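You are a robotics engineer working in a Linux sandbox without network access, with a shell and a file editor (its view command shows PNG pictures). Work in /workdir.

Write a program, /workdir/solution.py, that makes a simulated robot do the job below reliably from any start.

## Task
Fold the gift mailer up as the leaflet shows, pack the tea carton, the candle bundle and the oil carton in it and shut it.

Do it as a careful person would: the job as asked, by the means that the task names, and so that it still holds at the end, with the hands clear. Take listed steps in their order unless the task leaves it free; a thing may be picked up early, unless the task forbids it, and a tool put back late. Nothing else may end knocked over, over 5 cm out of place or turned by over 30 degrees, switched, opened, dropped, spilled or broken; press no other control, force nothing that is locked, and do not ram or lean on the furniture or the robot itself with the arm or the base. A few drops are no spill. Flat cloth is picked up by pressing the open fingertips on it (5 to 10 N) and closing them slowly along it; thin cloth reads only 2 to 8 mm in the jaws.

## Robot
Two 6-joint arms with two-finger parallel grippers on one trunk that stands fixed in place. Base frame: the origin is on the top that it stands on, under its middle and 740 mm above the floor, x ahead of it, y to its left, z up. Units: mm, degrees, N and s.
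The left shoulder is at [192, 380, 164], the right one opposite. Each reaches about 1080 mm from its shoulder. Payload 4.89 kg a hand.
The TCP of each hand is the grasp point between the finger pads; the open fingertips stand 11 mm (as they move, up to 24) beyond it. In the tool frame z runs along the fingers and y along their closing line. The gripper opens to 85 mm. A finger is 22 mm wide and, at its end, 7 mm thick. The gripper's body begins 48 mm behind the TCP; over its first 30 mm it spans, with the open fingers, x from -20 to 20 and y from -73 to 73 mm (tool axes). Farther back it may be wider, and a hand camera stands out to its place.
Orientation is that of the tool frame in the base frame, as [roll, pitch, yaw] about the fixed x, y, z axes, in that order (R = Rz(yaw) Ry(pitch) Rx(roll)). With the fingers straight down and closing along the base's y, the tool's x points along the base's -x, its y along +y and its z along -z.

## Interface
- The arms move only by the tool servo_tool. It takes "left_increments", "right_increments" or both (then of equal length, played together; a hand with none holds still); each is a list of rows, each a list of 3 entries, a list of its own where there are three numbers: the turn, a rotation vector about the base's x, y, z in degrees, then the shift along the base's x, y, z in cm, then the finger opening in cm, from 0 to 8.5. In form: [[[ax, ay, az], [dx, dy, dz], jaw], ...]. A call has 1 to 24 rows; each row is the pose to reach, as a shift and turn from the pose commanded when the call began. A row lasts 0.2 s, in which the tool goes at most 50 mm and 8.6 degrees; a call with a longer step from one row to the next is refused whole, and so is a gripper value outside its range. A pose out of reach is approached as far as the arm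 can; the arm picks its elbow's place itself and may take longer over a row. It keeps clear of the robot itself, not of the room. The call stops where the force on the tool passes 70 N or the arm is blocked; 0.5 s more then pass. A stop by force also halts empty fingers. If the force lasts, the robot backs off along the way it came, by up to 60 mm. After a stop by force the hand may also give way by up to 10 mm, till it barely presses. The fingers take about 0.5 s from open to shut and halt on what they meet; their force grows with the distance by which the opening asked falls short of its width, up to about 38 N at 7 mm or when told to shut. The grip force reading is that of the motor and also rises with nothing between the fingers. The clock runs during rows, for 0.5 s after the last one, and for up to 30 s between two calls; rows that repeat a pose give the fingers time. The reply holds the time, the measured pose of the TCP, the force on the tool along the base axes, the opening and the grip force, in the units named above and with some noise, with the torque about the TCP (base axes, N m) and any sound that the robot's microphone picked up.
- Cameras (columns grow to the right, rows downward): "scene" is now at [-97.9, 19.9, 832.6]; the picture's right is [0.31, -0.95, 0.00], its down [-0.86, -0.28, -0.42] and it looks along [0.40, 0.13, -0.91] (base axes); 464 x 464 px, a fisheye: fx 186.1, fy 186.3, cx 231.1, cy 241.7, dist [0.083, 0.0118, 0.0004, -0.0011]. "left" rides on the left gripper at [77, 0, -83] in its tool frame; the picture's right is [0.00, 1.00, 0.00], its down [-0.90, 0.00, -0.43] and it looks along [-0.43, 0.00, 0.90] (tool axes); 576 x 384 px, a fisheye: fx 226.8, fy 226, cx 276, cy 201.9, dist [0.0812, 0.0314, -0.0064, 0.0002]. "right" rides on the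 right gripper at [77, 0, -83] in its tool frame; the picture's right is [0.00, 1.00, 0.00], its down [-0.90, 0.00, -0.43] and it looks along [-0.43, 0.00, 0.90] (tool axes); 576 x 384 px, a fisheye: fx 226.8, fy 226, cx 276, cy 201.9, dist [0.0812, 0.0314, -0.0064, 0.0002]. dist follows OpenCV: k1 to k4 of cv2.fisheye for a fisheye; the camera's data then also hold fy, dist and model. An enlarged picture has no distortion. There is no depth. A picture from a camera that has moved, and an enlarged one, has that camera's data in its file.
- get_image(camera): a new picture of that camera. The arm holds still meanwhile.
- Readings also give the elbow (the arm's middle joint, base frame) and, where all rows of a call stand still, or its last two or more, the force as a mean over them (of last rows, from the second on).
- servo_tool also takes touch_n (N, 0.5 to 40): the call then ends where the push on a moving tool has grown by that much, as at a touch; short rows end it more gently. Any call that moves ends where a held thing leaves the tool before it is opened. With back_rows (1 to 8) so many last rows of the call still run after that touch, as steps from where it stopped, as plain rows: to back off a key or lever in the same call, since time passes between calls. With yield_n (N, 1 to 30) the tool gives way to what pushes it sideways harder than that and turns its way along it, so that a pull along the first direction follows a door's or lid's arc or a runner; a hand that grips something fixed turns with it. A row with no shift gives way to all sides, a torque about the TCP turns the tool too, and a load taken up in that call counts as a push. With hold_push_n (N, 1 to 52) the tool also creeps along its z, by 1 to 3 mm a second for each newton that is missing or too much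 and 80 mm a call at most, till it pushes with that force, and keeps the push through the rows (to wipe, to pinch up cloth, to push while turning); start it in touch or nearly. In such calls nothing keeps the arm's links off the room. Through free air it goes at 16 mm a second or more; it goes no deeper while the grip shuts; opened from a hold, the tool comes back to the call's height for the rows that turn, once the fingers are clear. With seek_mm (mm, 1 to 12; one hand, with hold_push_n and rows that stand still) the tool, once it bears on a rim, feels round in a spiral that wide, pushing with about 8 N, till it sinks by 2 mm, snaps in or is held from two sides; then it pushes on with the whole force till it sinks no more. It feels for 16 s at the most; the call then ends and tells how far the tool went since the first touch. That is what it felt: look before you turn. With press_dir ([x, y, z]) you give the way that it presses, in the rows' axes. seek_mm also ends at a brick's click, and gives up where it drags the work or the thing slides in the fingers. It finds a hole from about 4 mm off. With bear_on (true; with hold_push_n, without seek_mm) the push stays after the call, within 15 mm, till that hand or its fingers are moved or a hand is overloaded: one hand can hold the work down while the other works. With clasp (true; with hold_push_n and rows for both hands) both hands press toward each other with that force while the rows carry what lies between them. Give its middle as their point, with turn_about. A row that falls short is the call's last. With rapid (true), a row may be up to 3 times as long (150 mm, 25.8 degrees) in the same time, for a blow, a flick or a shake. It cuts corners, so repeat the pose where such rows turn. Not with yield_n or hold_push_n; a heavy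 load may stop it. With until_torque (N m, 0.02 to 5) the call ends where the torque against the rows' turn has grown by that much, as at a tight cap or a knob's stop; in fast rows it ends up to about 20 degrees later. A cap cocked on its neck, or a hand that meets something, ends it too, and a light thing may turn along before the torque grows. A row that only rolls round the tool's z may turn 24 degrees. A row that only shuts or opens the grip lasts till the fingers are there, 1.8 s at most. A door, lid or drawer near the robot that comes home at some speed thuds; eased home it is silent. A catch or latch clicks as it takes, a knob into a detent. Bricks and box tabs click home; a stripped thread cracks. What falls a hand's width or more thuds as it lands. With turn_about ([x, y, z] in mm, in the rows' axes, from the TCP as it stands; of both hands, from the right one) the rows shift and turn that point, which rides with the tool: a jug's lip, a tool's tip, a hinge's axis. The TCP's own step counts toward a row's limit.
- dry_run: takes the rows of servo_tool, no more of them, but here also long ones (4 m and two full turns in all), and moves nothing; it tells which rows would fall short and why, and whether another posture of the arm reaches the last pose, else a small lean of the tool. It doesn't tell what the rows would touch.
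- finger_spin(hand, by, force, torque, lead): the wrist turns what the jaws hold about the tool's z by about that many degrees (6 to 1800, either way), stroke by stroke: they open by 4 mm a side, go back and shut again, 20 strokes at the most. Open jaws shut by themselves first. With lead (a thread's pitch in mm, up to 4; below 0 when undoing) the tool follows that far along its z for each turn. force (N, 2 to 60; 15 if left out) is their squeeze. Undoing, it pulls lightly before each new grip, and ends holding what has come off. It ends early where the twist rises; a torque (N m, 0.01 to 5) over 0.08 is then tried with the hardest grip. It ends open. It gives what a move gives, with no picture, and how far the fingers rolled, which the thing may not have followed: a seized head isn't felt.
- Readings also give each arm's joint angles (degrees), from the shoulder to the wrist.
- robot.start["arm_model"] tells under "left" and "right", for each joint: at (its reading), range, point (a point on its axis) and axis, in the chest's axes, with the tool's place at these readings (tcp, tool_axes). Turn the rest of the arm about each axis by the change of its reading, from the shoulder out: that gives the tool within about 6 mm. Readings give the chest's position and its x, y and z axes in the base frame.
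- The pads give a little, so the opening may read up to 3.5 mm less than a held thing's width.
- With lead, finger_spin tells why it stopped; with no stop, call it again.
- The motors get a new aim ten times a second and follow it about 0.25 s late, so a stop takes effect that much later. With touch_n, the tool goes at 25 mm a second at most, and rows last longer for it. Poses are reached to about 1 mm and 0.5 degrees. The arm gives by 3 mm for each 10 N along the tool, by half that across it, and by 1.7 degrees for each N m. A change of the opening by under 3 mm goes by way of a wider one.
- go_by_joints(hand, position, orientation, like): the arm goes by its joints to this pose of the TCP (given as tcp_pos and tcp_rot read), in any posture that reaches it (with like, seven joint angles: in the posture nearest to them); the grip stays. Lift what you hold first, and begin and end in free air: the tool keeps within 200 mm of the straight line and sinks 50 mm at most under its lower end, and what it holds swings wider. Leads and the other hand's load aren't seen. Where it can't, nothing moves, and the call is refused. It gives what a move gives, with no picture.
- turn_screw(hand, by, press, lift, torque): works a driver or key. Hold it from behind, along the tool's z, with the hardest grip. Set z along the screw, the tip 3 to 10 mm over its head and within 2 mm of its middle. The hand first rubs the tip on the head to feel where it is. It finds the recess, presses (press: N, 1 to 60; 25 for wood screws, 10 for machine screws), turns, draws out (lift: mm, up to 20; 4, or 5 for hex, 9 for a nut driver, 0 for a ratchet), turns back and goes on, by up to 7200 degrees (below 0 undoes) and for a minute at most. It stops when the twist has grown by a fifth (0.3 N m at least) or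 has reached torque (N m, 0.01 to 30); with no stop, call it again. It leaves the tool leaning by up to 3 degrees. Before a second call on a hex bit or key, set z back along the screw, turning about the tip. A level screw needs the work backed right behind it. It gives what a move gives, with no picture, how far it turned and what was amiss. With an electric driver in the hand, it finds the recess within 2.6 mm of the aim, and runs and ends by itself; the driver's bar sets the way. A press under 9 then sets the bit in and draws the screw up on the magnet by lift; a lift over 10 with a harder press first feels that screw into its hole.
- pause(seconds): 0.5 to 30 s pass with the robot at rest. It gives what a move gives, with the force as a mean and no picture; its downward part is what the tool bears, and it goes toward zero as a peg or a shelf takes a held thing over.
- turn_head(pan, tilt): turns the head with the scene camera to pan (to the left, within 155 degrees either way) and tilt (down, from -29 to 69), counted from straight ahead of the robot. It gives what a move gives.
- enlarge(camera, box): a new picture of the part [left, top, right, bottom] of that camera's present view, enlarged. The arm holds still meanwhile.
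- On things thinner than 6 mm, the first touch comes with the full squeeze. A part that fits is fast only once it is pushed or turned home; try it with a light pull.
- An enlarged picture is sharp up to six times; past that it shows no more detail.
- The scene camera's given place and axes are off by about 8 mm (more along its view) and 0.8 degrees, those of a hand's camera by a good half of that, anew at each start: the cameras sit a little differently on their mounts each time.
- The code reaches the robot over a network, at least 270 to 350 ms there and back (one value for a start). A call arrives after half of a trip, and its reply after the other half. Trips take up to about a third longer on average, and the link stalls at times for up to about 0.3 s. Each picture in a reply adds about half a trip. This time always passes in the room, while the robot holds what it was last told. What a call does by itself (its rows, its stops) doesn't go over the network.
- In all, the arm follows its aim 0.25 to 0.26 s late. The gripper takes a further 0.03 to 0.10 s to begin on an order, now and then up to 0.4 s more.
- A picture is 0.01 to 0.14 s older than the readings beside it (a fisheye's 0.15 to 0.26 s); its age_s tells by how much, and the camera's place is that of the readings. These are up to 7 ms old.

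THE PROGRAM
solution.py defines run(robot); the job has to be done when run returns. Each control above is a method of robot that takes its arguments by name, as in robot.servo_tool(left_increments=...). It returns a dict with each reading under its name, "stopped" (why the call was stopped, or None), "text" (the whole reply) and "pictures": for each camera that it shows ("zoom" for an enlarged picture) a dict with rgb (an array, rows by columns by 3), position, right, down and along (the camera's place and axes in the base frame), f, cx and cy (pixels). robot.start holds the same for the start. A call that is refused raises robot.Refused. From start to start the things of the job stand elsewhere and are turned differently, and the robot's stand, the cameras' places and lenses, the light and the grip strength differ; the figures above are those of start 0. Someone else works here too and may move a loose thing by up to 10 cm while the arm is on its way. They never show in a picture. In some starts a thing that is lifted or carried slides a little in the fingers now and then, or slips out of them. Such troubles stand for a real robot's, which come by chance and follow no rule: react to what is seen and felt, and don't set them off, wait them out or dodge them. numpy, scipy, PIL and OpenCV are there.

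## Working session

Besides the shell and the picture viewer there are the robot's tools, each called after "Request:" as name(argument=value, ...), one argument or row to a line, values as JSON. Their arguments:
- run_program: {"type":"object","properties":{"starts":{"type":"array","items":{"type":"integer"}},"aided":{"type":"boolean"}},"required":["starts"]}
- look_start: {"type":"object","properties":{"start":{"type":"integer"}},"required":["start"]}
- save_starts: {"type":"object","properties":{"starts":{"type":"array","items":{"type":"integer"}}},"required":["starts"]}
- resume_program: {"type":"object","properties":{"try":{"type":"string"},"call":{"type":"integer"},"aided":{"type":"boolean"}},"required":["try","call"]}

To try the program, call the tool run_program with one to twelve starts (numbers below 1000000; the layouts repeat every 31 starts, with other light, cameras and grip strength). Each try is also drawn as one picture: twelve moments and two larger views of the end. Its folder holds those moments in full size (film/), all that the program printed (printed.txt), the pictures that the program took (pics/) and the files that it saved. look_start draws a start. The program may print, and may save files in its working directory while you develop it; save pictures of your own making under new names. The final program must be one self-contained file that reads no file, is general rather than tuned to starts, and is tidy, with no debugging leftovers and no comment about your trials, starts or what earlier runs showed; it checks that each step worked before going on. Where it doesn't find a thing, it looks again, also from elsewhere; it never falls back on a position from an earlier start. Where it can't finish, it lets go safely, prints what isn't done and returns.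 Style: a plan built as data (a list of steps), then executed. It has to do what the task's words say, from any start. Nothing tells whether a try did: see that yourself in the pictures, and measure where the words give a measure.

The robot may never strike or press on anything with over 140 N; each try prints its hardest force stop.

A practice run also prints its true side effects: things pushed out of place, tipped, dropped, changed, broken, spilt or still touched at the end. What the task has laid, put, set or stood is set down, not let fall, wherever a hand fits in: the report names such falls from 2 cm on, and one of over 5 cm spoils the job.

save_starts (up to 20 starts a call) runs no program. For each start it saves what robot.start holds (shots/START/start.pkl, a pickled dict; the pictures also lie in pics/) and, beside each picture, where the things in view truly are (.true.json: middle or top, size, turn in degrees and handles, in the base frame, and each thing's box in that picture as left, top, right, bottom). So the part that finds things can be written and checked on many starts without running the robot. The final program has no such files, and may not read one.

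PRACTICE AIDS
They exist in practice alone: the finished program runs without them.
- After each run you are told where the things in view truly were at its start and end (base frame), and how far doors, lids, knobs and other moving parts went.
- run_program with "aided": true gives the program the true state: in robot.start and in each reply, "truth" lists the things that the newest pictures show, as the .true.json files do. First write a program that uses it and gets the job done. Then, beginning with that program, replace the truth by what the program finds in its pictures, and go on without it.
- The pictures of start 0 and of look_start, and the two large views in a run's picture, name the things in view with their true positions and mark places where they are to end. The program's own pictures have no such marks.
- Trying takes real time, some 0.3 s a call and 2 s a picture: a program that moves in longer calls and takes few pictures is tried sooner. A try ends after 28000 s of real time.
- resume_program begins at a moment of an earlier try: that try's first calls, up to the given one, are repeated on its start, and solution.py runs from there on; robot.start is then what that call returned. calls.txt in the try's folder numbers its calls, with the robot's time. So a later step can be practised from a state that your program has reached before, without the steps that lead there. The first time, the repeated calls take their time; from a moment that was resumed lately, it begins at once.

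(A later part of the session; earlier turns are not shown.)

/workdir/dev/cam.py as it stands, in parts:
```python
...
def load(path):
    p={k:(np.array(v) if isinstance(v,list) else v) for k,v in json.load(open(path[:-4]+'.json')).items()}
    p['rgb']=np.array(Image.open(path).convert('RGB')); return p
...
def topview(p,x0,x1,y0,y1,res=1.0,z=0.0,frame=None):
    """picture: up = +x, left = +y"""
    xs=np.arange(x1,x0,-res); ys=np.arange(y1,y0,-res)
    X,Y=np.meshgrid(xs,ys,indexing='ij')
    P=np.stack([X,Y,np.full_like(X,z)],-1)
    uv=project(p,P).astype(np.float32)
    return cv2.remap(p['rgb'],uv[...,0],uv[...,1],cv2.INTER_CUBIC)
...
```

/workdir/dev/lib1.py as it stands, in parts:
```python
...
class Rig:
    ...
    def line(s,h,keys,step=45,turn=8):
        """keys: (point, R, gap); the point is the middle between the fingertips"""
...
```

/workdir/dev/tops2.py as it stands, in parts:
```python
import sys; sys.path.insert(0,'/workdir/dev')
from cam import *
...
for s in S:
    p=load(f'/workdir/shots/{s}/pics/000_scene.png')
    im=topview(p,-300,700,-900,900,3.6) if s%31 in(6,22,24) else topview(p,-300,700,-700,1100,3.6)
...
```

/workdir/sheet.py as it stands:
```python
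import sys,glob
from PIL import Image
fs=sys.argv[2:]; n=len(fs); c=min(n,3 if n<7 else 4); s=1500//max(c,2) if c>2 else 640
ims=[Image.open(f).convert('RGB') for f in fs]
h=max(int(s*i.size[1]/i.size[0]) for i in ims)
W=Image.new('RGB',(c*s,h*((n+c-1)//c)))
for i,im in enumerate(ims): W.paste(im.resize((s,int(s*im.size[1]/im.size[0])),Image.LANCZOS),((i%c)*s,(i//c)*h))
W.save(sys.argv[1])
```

View /workdir/pics/tA.png

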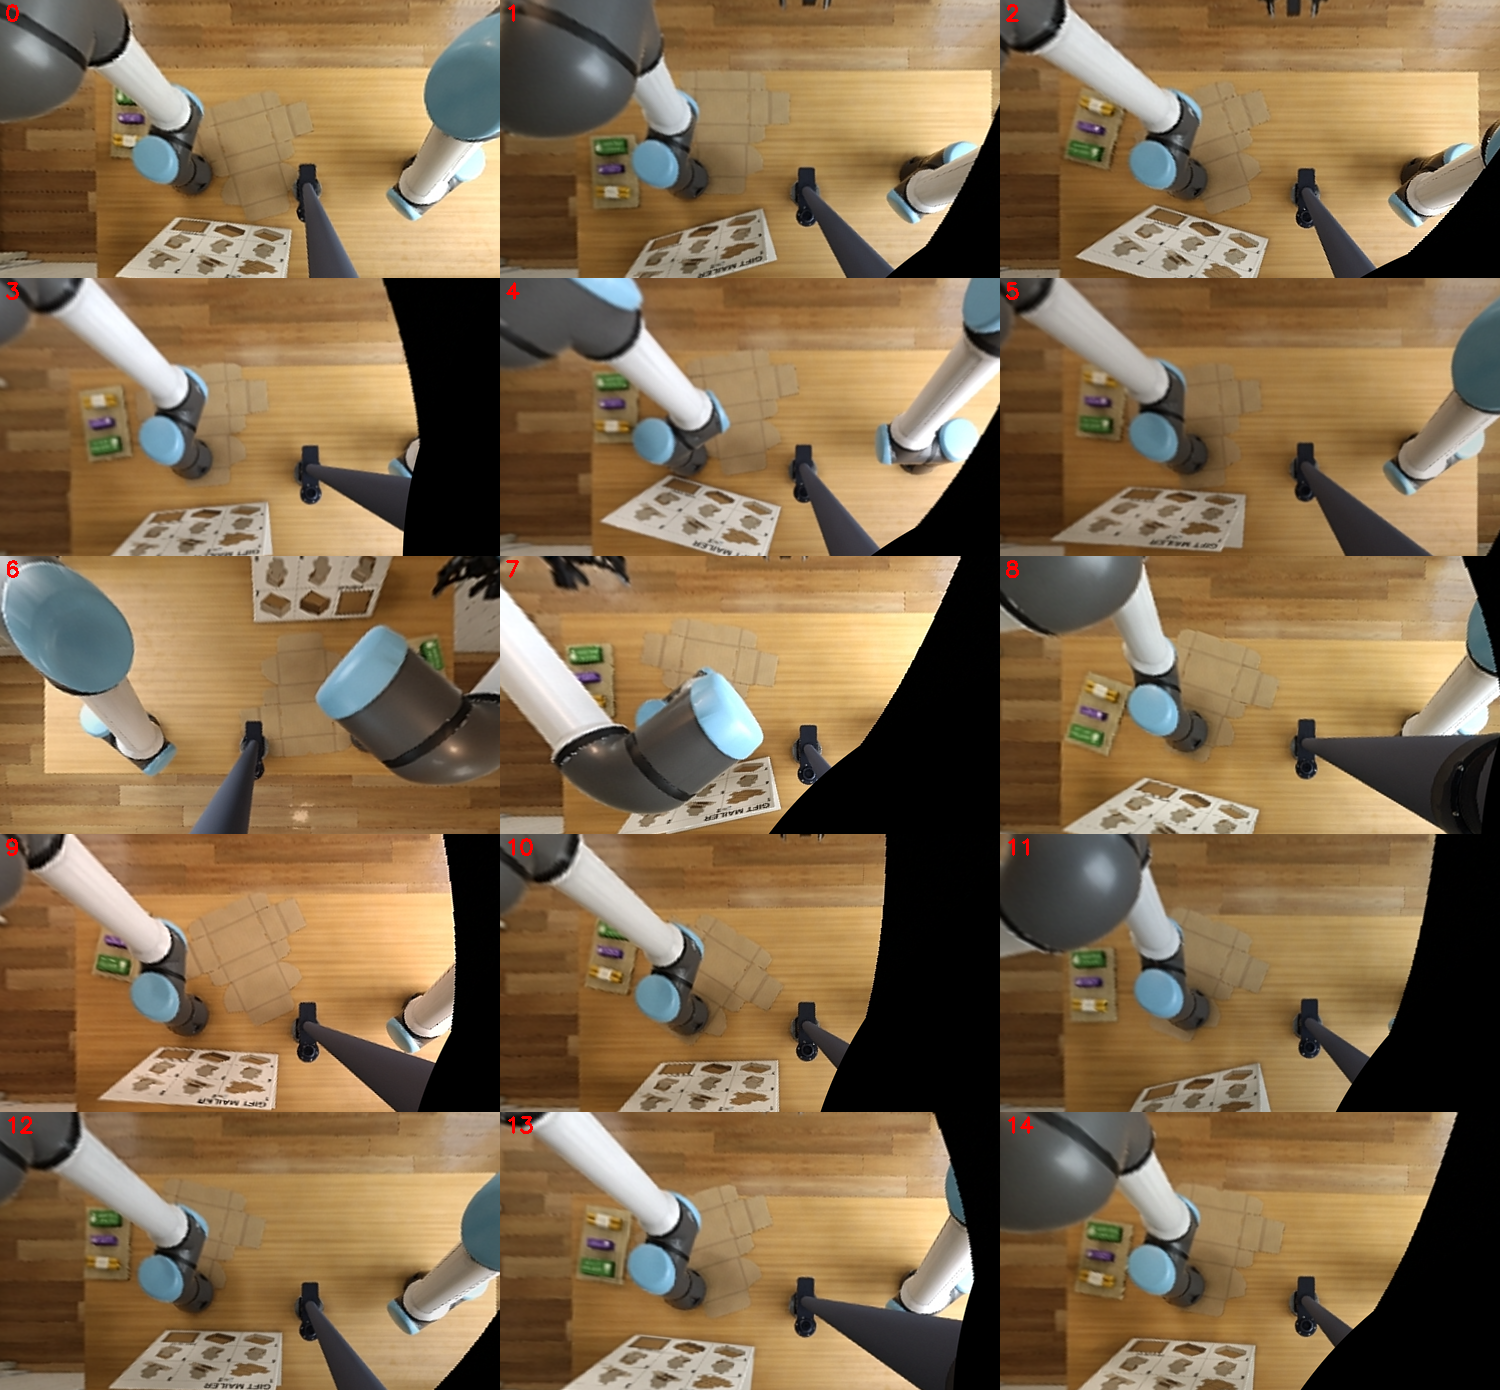

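View /workdir/pics/tB.png

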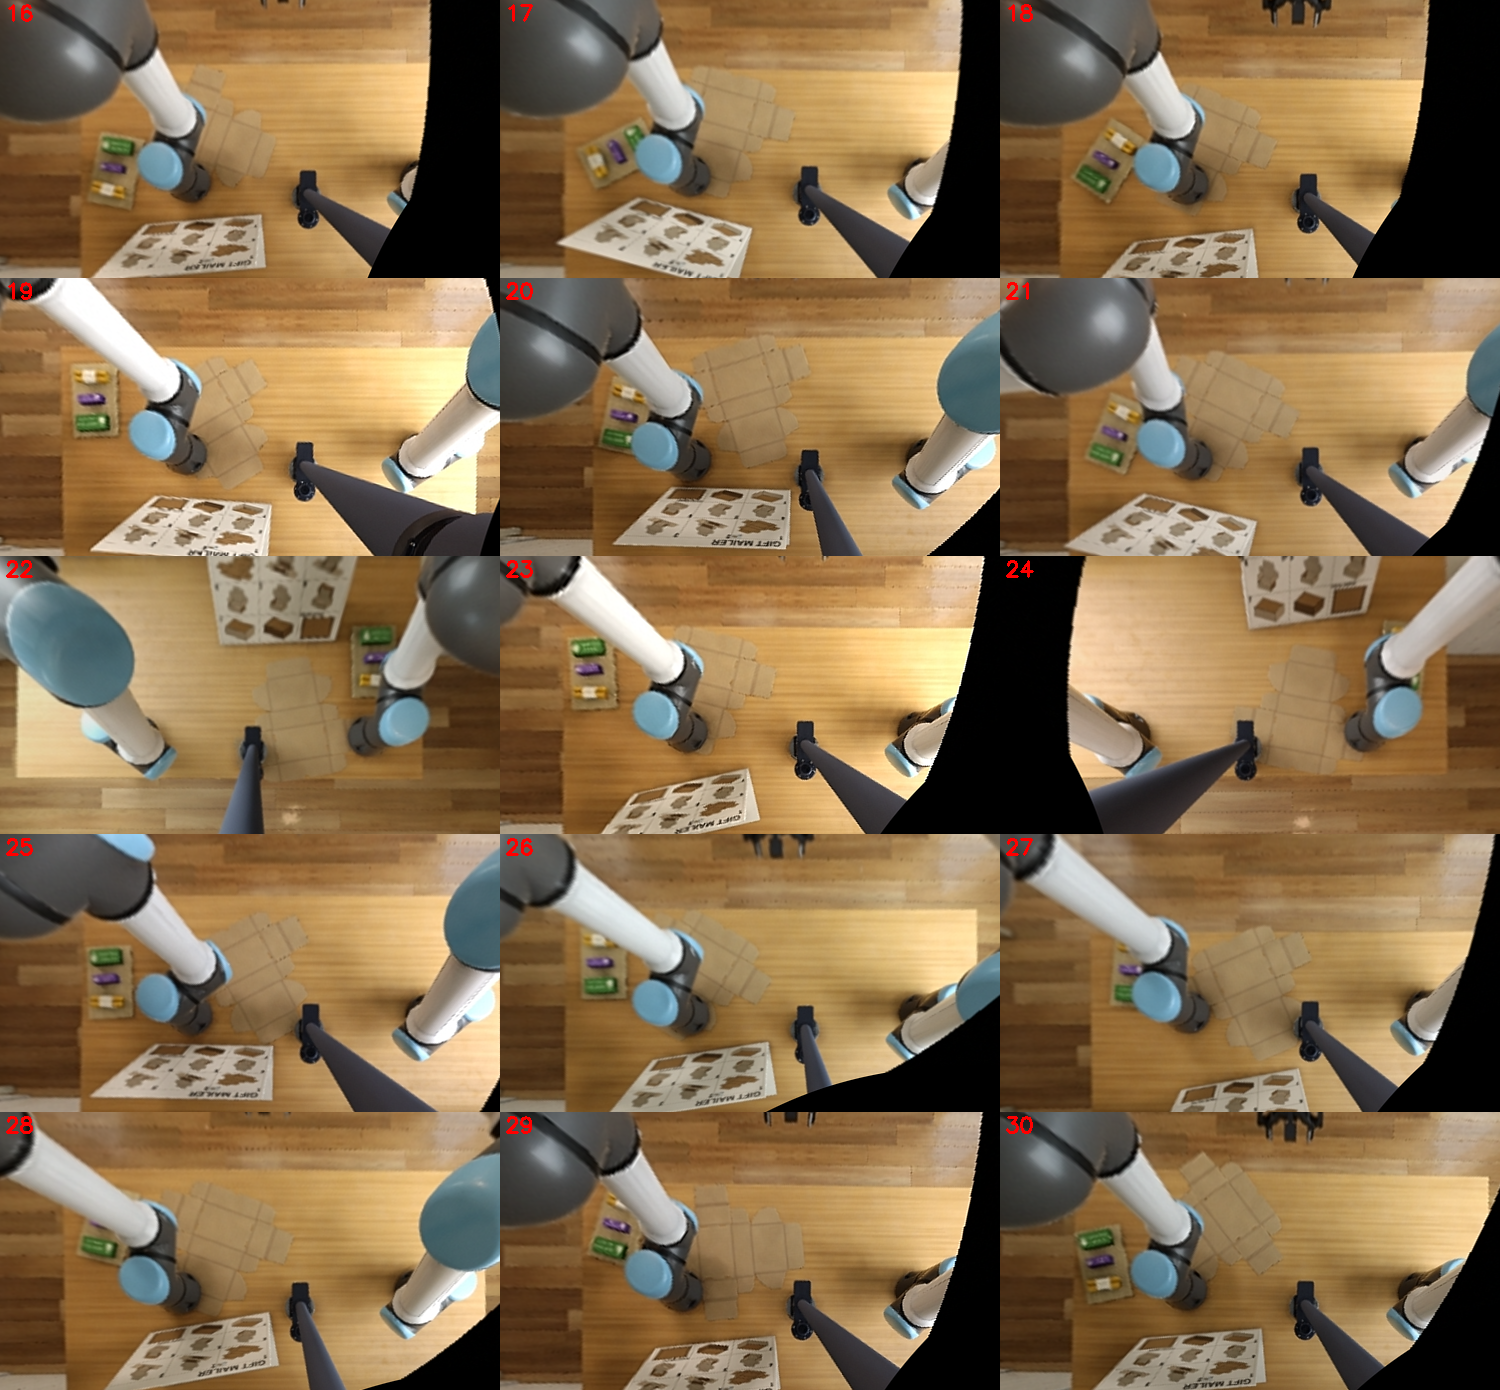

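```bash
cd /workdir; ls runs/*/pics/*zoom.png | tail -30; python3 -c "
from PIL import Image
print(Image.open('runs/043_start0/pics/214_zoom.png').size)"; cat runs/043_start0/pics/214_zoom.json
```

```text
runs/008_start0/pics/013_zoom.png
runs/009_start0/pics/034_zoom.png
runs/011_start0/pics/034_zoom.png
runs/012_start0/pics/040_zoom.png
runs/013_start0/pics/038_zoom.png
runs/013_start0/pics/046_zoom.png
runs/017_start0/pics/029_zoom.png
runs/021_start0/pics/045_zoom.png
runs/022_start0/pics/047_zoom.png
runs/025_start0/pics/042_zoom.png
runs/026_start0/pics/045_zoom.png
runs/027_start0/pics/075_zoom.png
runs/028_start0/pics/093_zoom.png
runs/028_start0/pics/096_zoom.png
runs/029_start0/pics/109_zoom.png
runs/029_start0/pics/112_zoom.png
runs/030_start0/pics/119_zoom.png
runs/031_start0/pics/122_zoom.png
runs/032_start0/pics/145_zoom.png
runs/032_start0/pics/149_zoom.png
runs/033_start0/pics/143_zoom.png
runs/033_start0/pics/147_zoom.png
runs/034_start0/pics/150_zoom.png
runs/036_start0/pics/132_zoom.png
runs/037_start0/pics/132_zoom.png
runs/039_start0/pics/174_zoom.png
runs/040_start0/pics/182_zoom.png
runs/041_start0/pics/184_zoom.png
runs/043_start0/pics/214_zoom.png
runs/044_start0/pics/252_zoom.png
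(464, 464)
{"position": [-91.1, 6.2, 836.0], "right": [0.0888, -0.996, 0.0], "down": [-0.8799, -0.0785, -0.4686], "along": [0.4668, 0.0416, -0.8834], "f": 465.8, "cx": 203.4, "cy": 330.1, "age_s": 0.226}
```

View /workdir/runs/043_start0/pics/214_zoom.png

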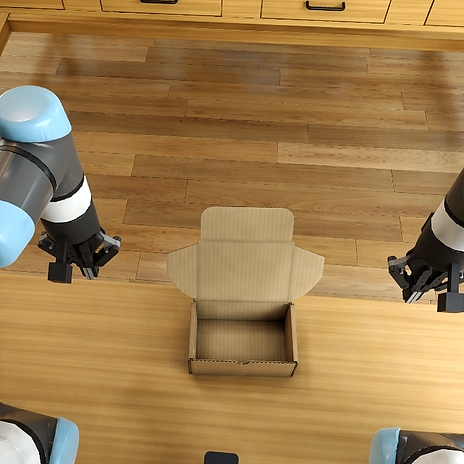

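```bash
cd /workdir; python3 - <<'EOF'
import json
for s in (6,22,24,37):
    for c in('scene','left','right'):
        for t in json.load(open(f'/workdir/shots/{s}/pics/000_{c}.true.json'))['things']:
            if 'leaflet' in t['name']: print(s,c,t)
EOF
python3 sheet.py pics/fl.png shots/22/pics/000_scene.png shots/22/pics/000_left.png shots/22/pics/000_right.png shots/6/pics/000_scene.png shots/6/pics/000_left.png shots/24/pics/000_left.png
```

```text
6 scene {'name': 'mailer leaflet', 'centre': [562.0, -203.0, 133.0], 'size': [420.0, 193.0, 265.0], 'yaw': -87.0, 'tilt': 0, 'foot_top_z': [0.0, 265.0], 'box': [148, 126, 246, 212]}
6 left {'name': 'mailer leaflet', 'centre': [562.0, -203.0, 133.0], 'size': [420.0, 193.0, 265.0], 'yaw': -87.0, 'tilt': 0, 'foot_top_z': [0.0, 265.0], 'box': [7, 144, 367, 370]}
6 right {'name': 'mailer leaflet', 'centre': [562.0, -203.0, 133.0], 'size': [420.0, 193.0, 265.0], 'yaw': -87.0, 'tilt': 0, 'foot_top_z': [0.0, 265.0], 'box': [314, 207, 570, 425]}
22 scene {'name': 'mailer leaflet', 'centre': [500.0, -85.0, 133.0], 'size': [420.0, 193.0, 265.0], 'yaw': -88.0, 'tilt': 0, 'foot_top_z': [0.0, 265.0], 'box': [170, 156, 264, 229]}
22 left {'name': 'mailer leaflet', 'centre': [500.0, -85.0, 133.0], 'size': [420.0, 193.0, 265.0], 'yaw': -88.0, 'tilt': 0, 'foot_top_z': [0.0, 265.0], 'box': [36, 120, 485, 319]}
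22 right {'name': 'mailer leaflet', 'centre': [500.0, -85.0, 133.0], 'size': [420.0, 193.0, 265.0], 'yaw': -88.0, 'tilt': 0, 'foot_top_z': [0.0, 265.0], 'box': [415, 243, 569, 404]}
24 scene {'name': 'mailer leaflet', 'centre': [549.0, -205.0, 133.0], 'size': [420.0, 193.0, 265.0], 'yaw': -82.0, 'tilt': 0, 'foot_top_z': [0.0, 265.0], 'box': [52, 185, 142, 298]}
24 left {'name': 'mailer leaflet', 'centre': [549.0, -205.0, 133.0], 'size': [420.0, 193.0, 265.0], 'yaw': -82.0, 'tilt': 0, 'foot_top_z': [0.0, 265.0], 'box': [64, 165, 341, 372]}
24 right {'name': 'mailer leaflet', 'centre': [549.0, -205.0, 133.0], 'size': [420.0, 193.0, 265.0], 'yaw': -82.0, 'tilt': 0, 'foot_top_z': [0.0, 265.0], 'box': [420, 238, 569, 419]}
37 scene {'name': 'mailer leaflet', 'centre': [562.0, -203.0, 133.0], 'size': [420.0, 193.0, 265.0], 'yaw': -87.0, 'tilt': 0, 'foot_top_z': [0.0, 265.0], 'box': [30, 218, 127, 333]}
37 left {'name': 'mailer leaflet', 'centre': [562.0, -203.0, 133.0], 'size': [420.0, 193.0, 265.0], 'yaw': -87.0, 'tilt': 0, 'foot_top_z': [0.0, 265.0], 'box': [-14, 146, 356, 391]}
37 right {'name': 'mailer leaflet', 'centre': [562.0, -203.0, 133.0], 'size': [420.0, 193.0, 265.0], 'yaw': -87.0, 'tilt': 0, 'foot_top_z': [0.0, 265.0], 'box': [421, 233, 569, 391]}
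```

View /workdir/pics/fl.png

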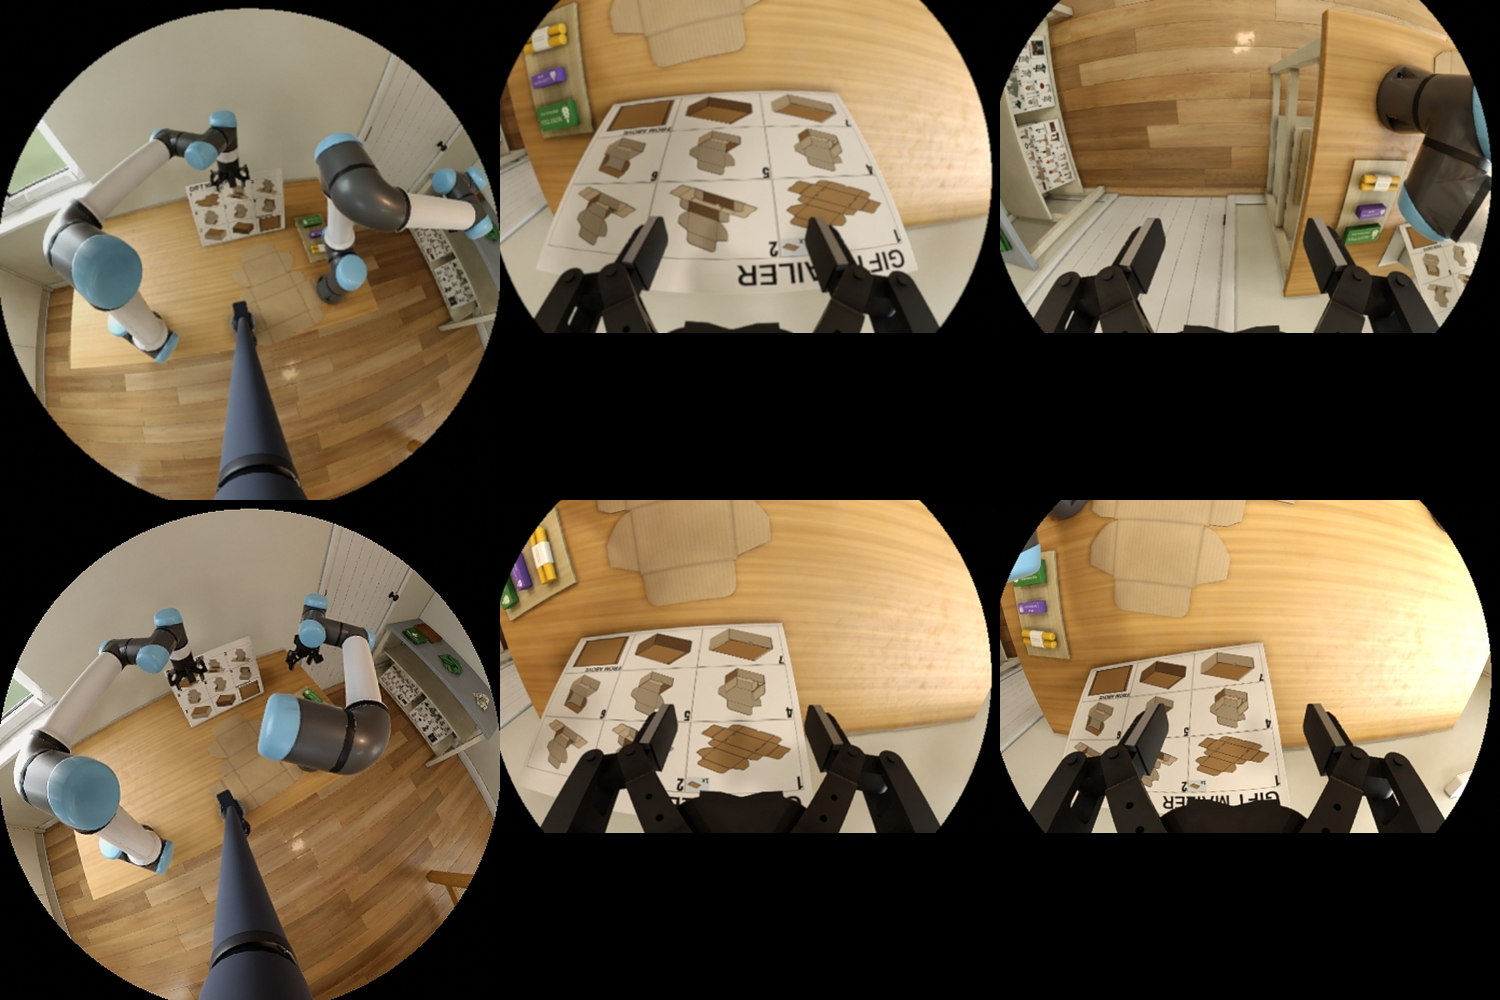

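```bash
cd /workdir; grep -n -A14 "def drag" dev/*.py | head -60; python3 - <<'EOF'
import sys; sys.path.insert(0,'/workdir/dev')
from cam import *
ims=[]
for s in (6,22,24):
    p=load(f'/workdir/shots/{s}/pics/000_left.png')
    im=topview(p,-200,800,-700,900,2).copy()
    for x in range(-200,800,100): cv2.line(im,(0,(800-x)//2),(15,(800-x)//2),(255,0,0),1); cv2.putText(im,str(x),(16,(800-x)//2+4),0,0.4,(255,0,0),1)
    p=load(f'/workdir/shots/{s}/pics/000_scene.png')
    im2=topview(p,-200,800,-700,900,2).copy()
    for x in range(-200,800,100): cv2.line(im2,(0,(800-x)//2),(15,(800-x)//2),(255,0,0),1); cv2.putText(im2,str(x),(16,(800-x)//2+4),0,0.4,(255,0,0),1)
    ims.append(np.hstack([im,im2]))
Image.fromarray(np.vstack(ims)).save('/workdir/pics/fl2.png')
EOF
```

```text
(no output)
```

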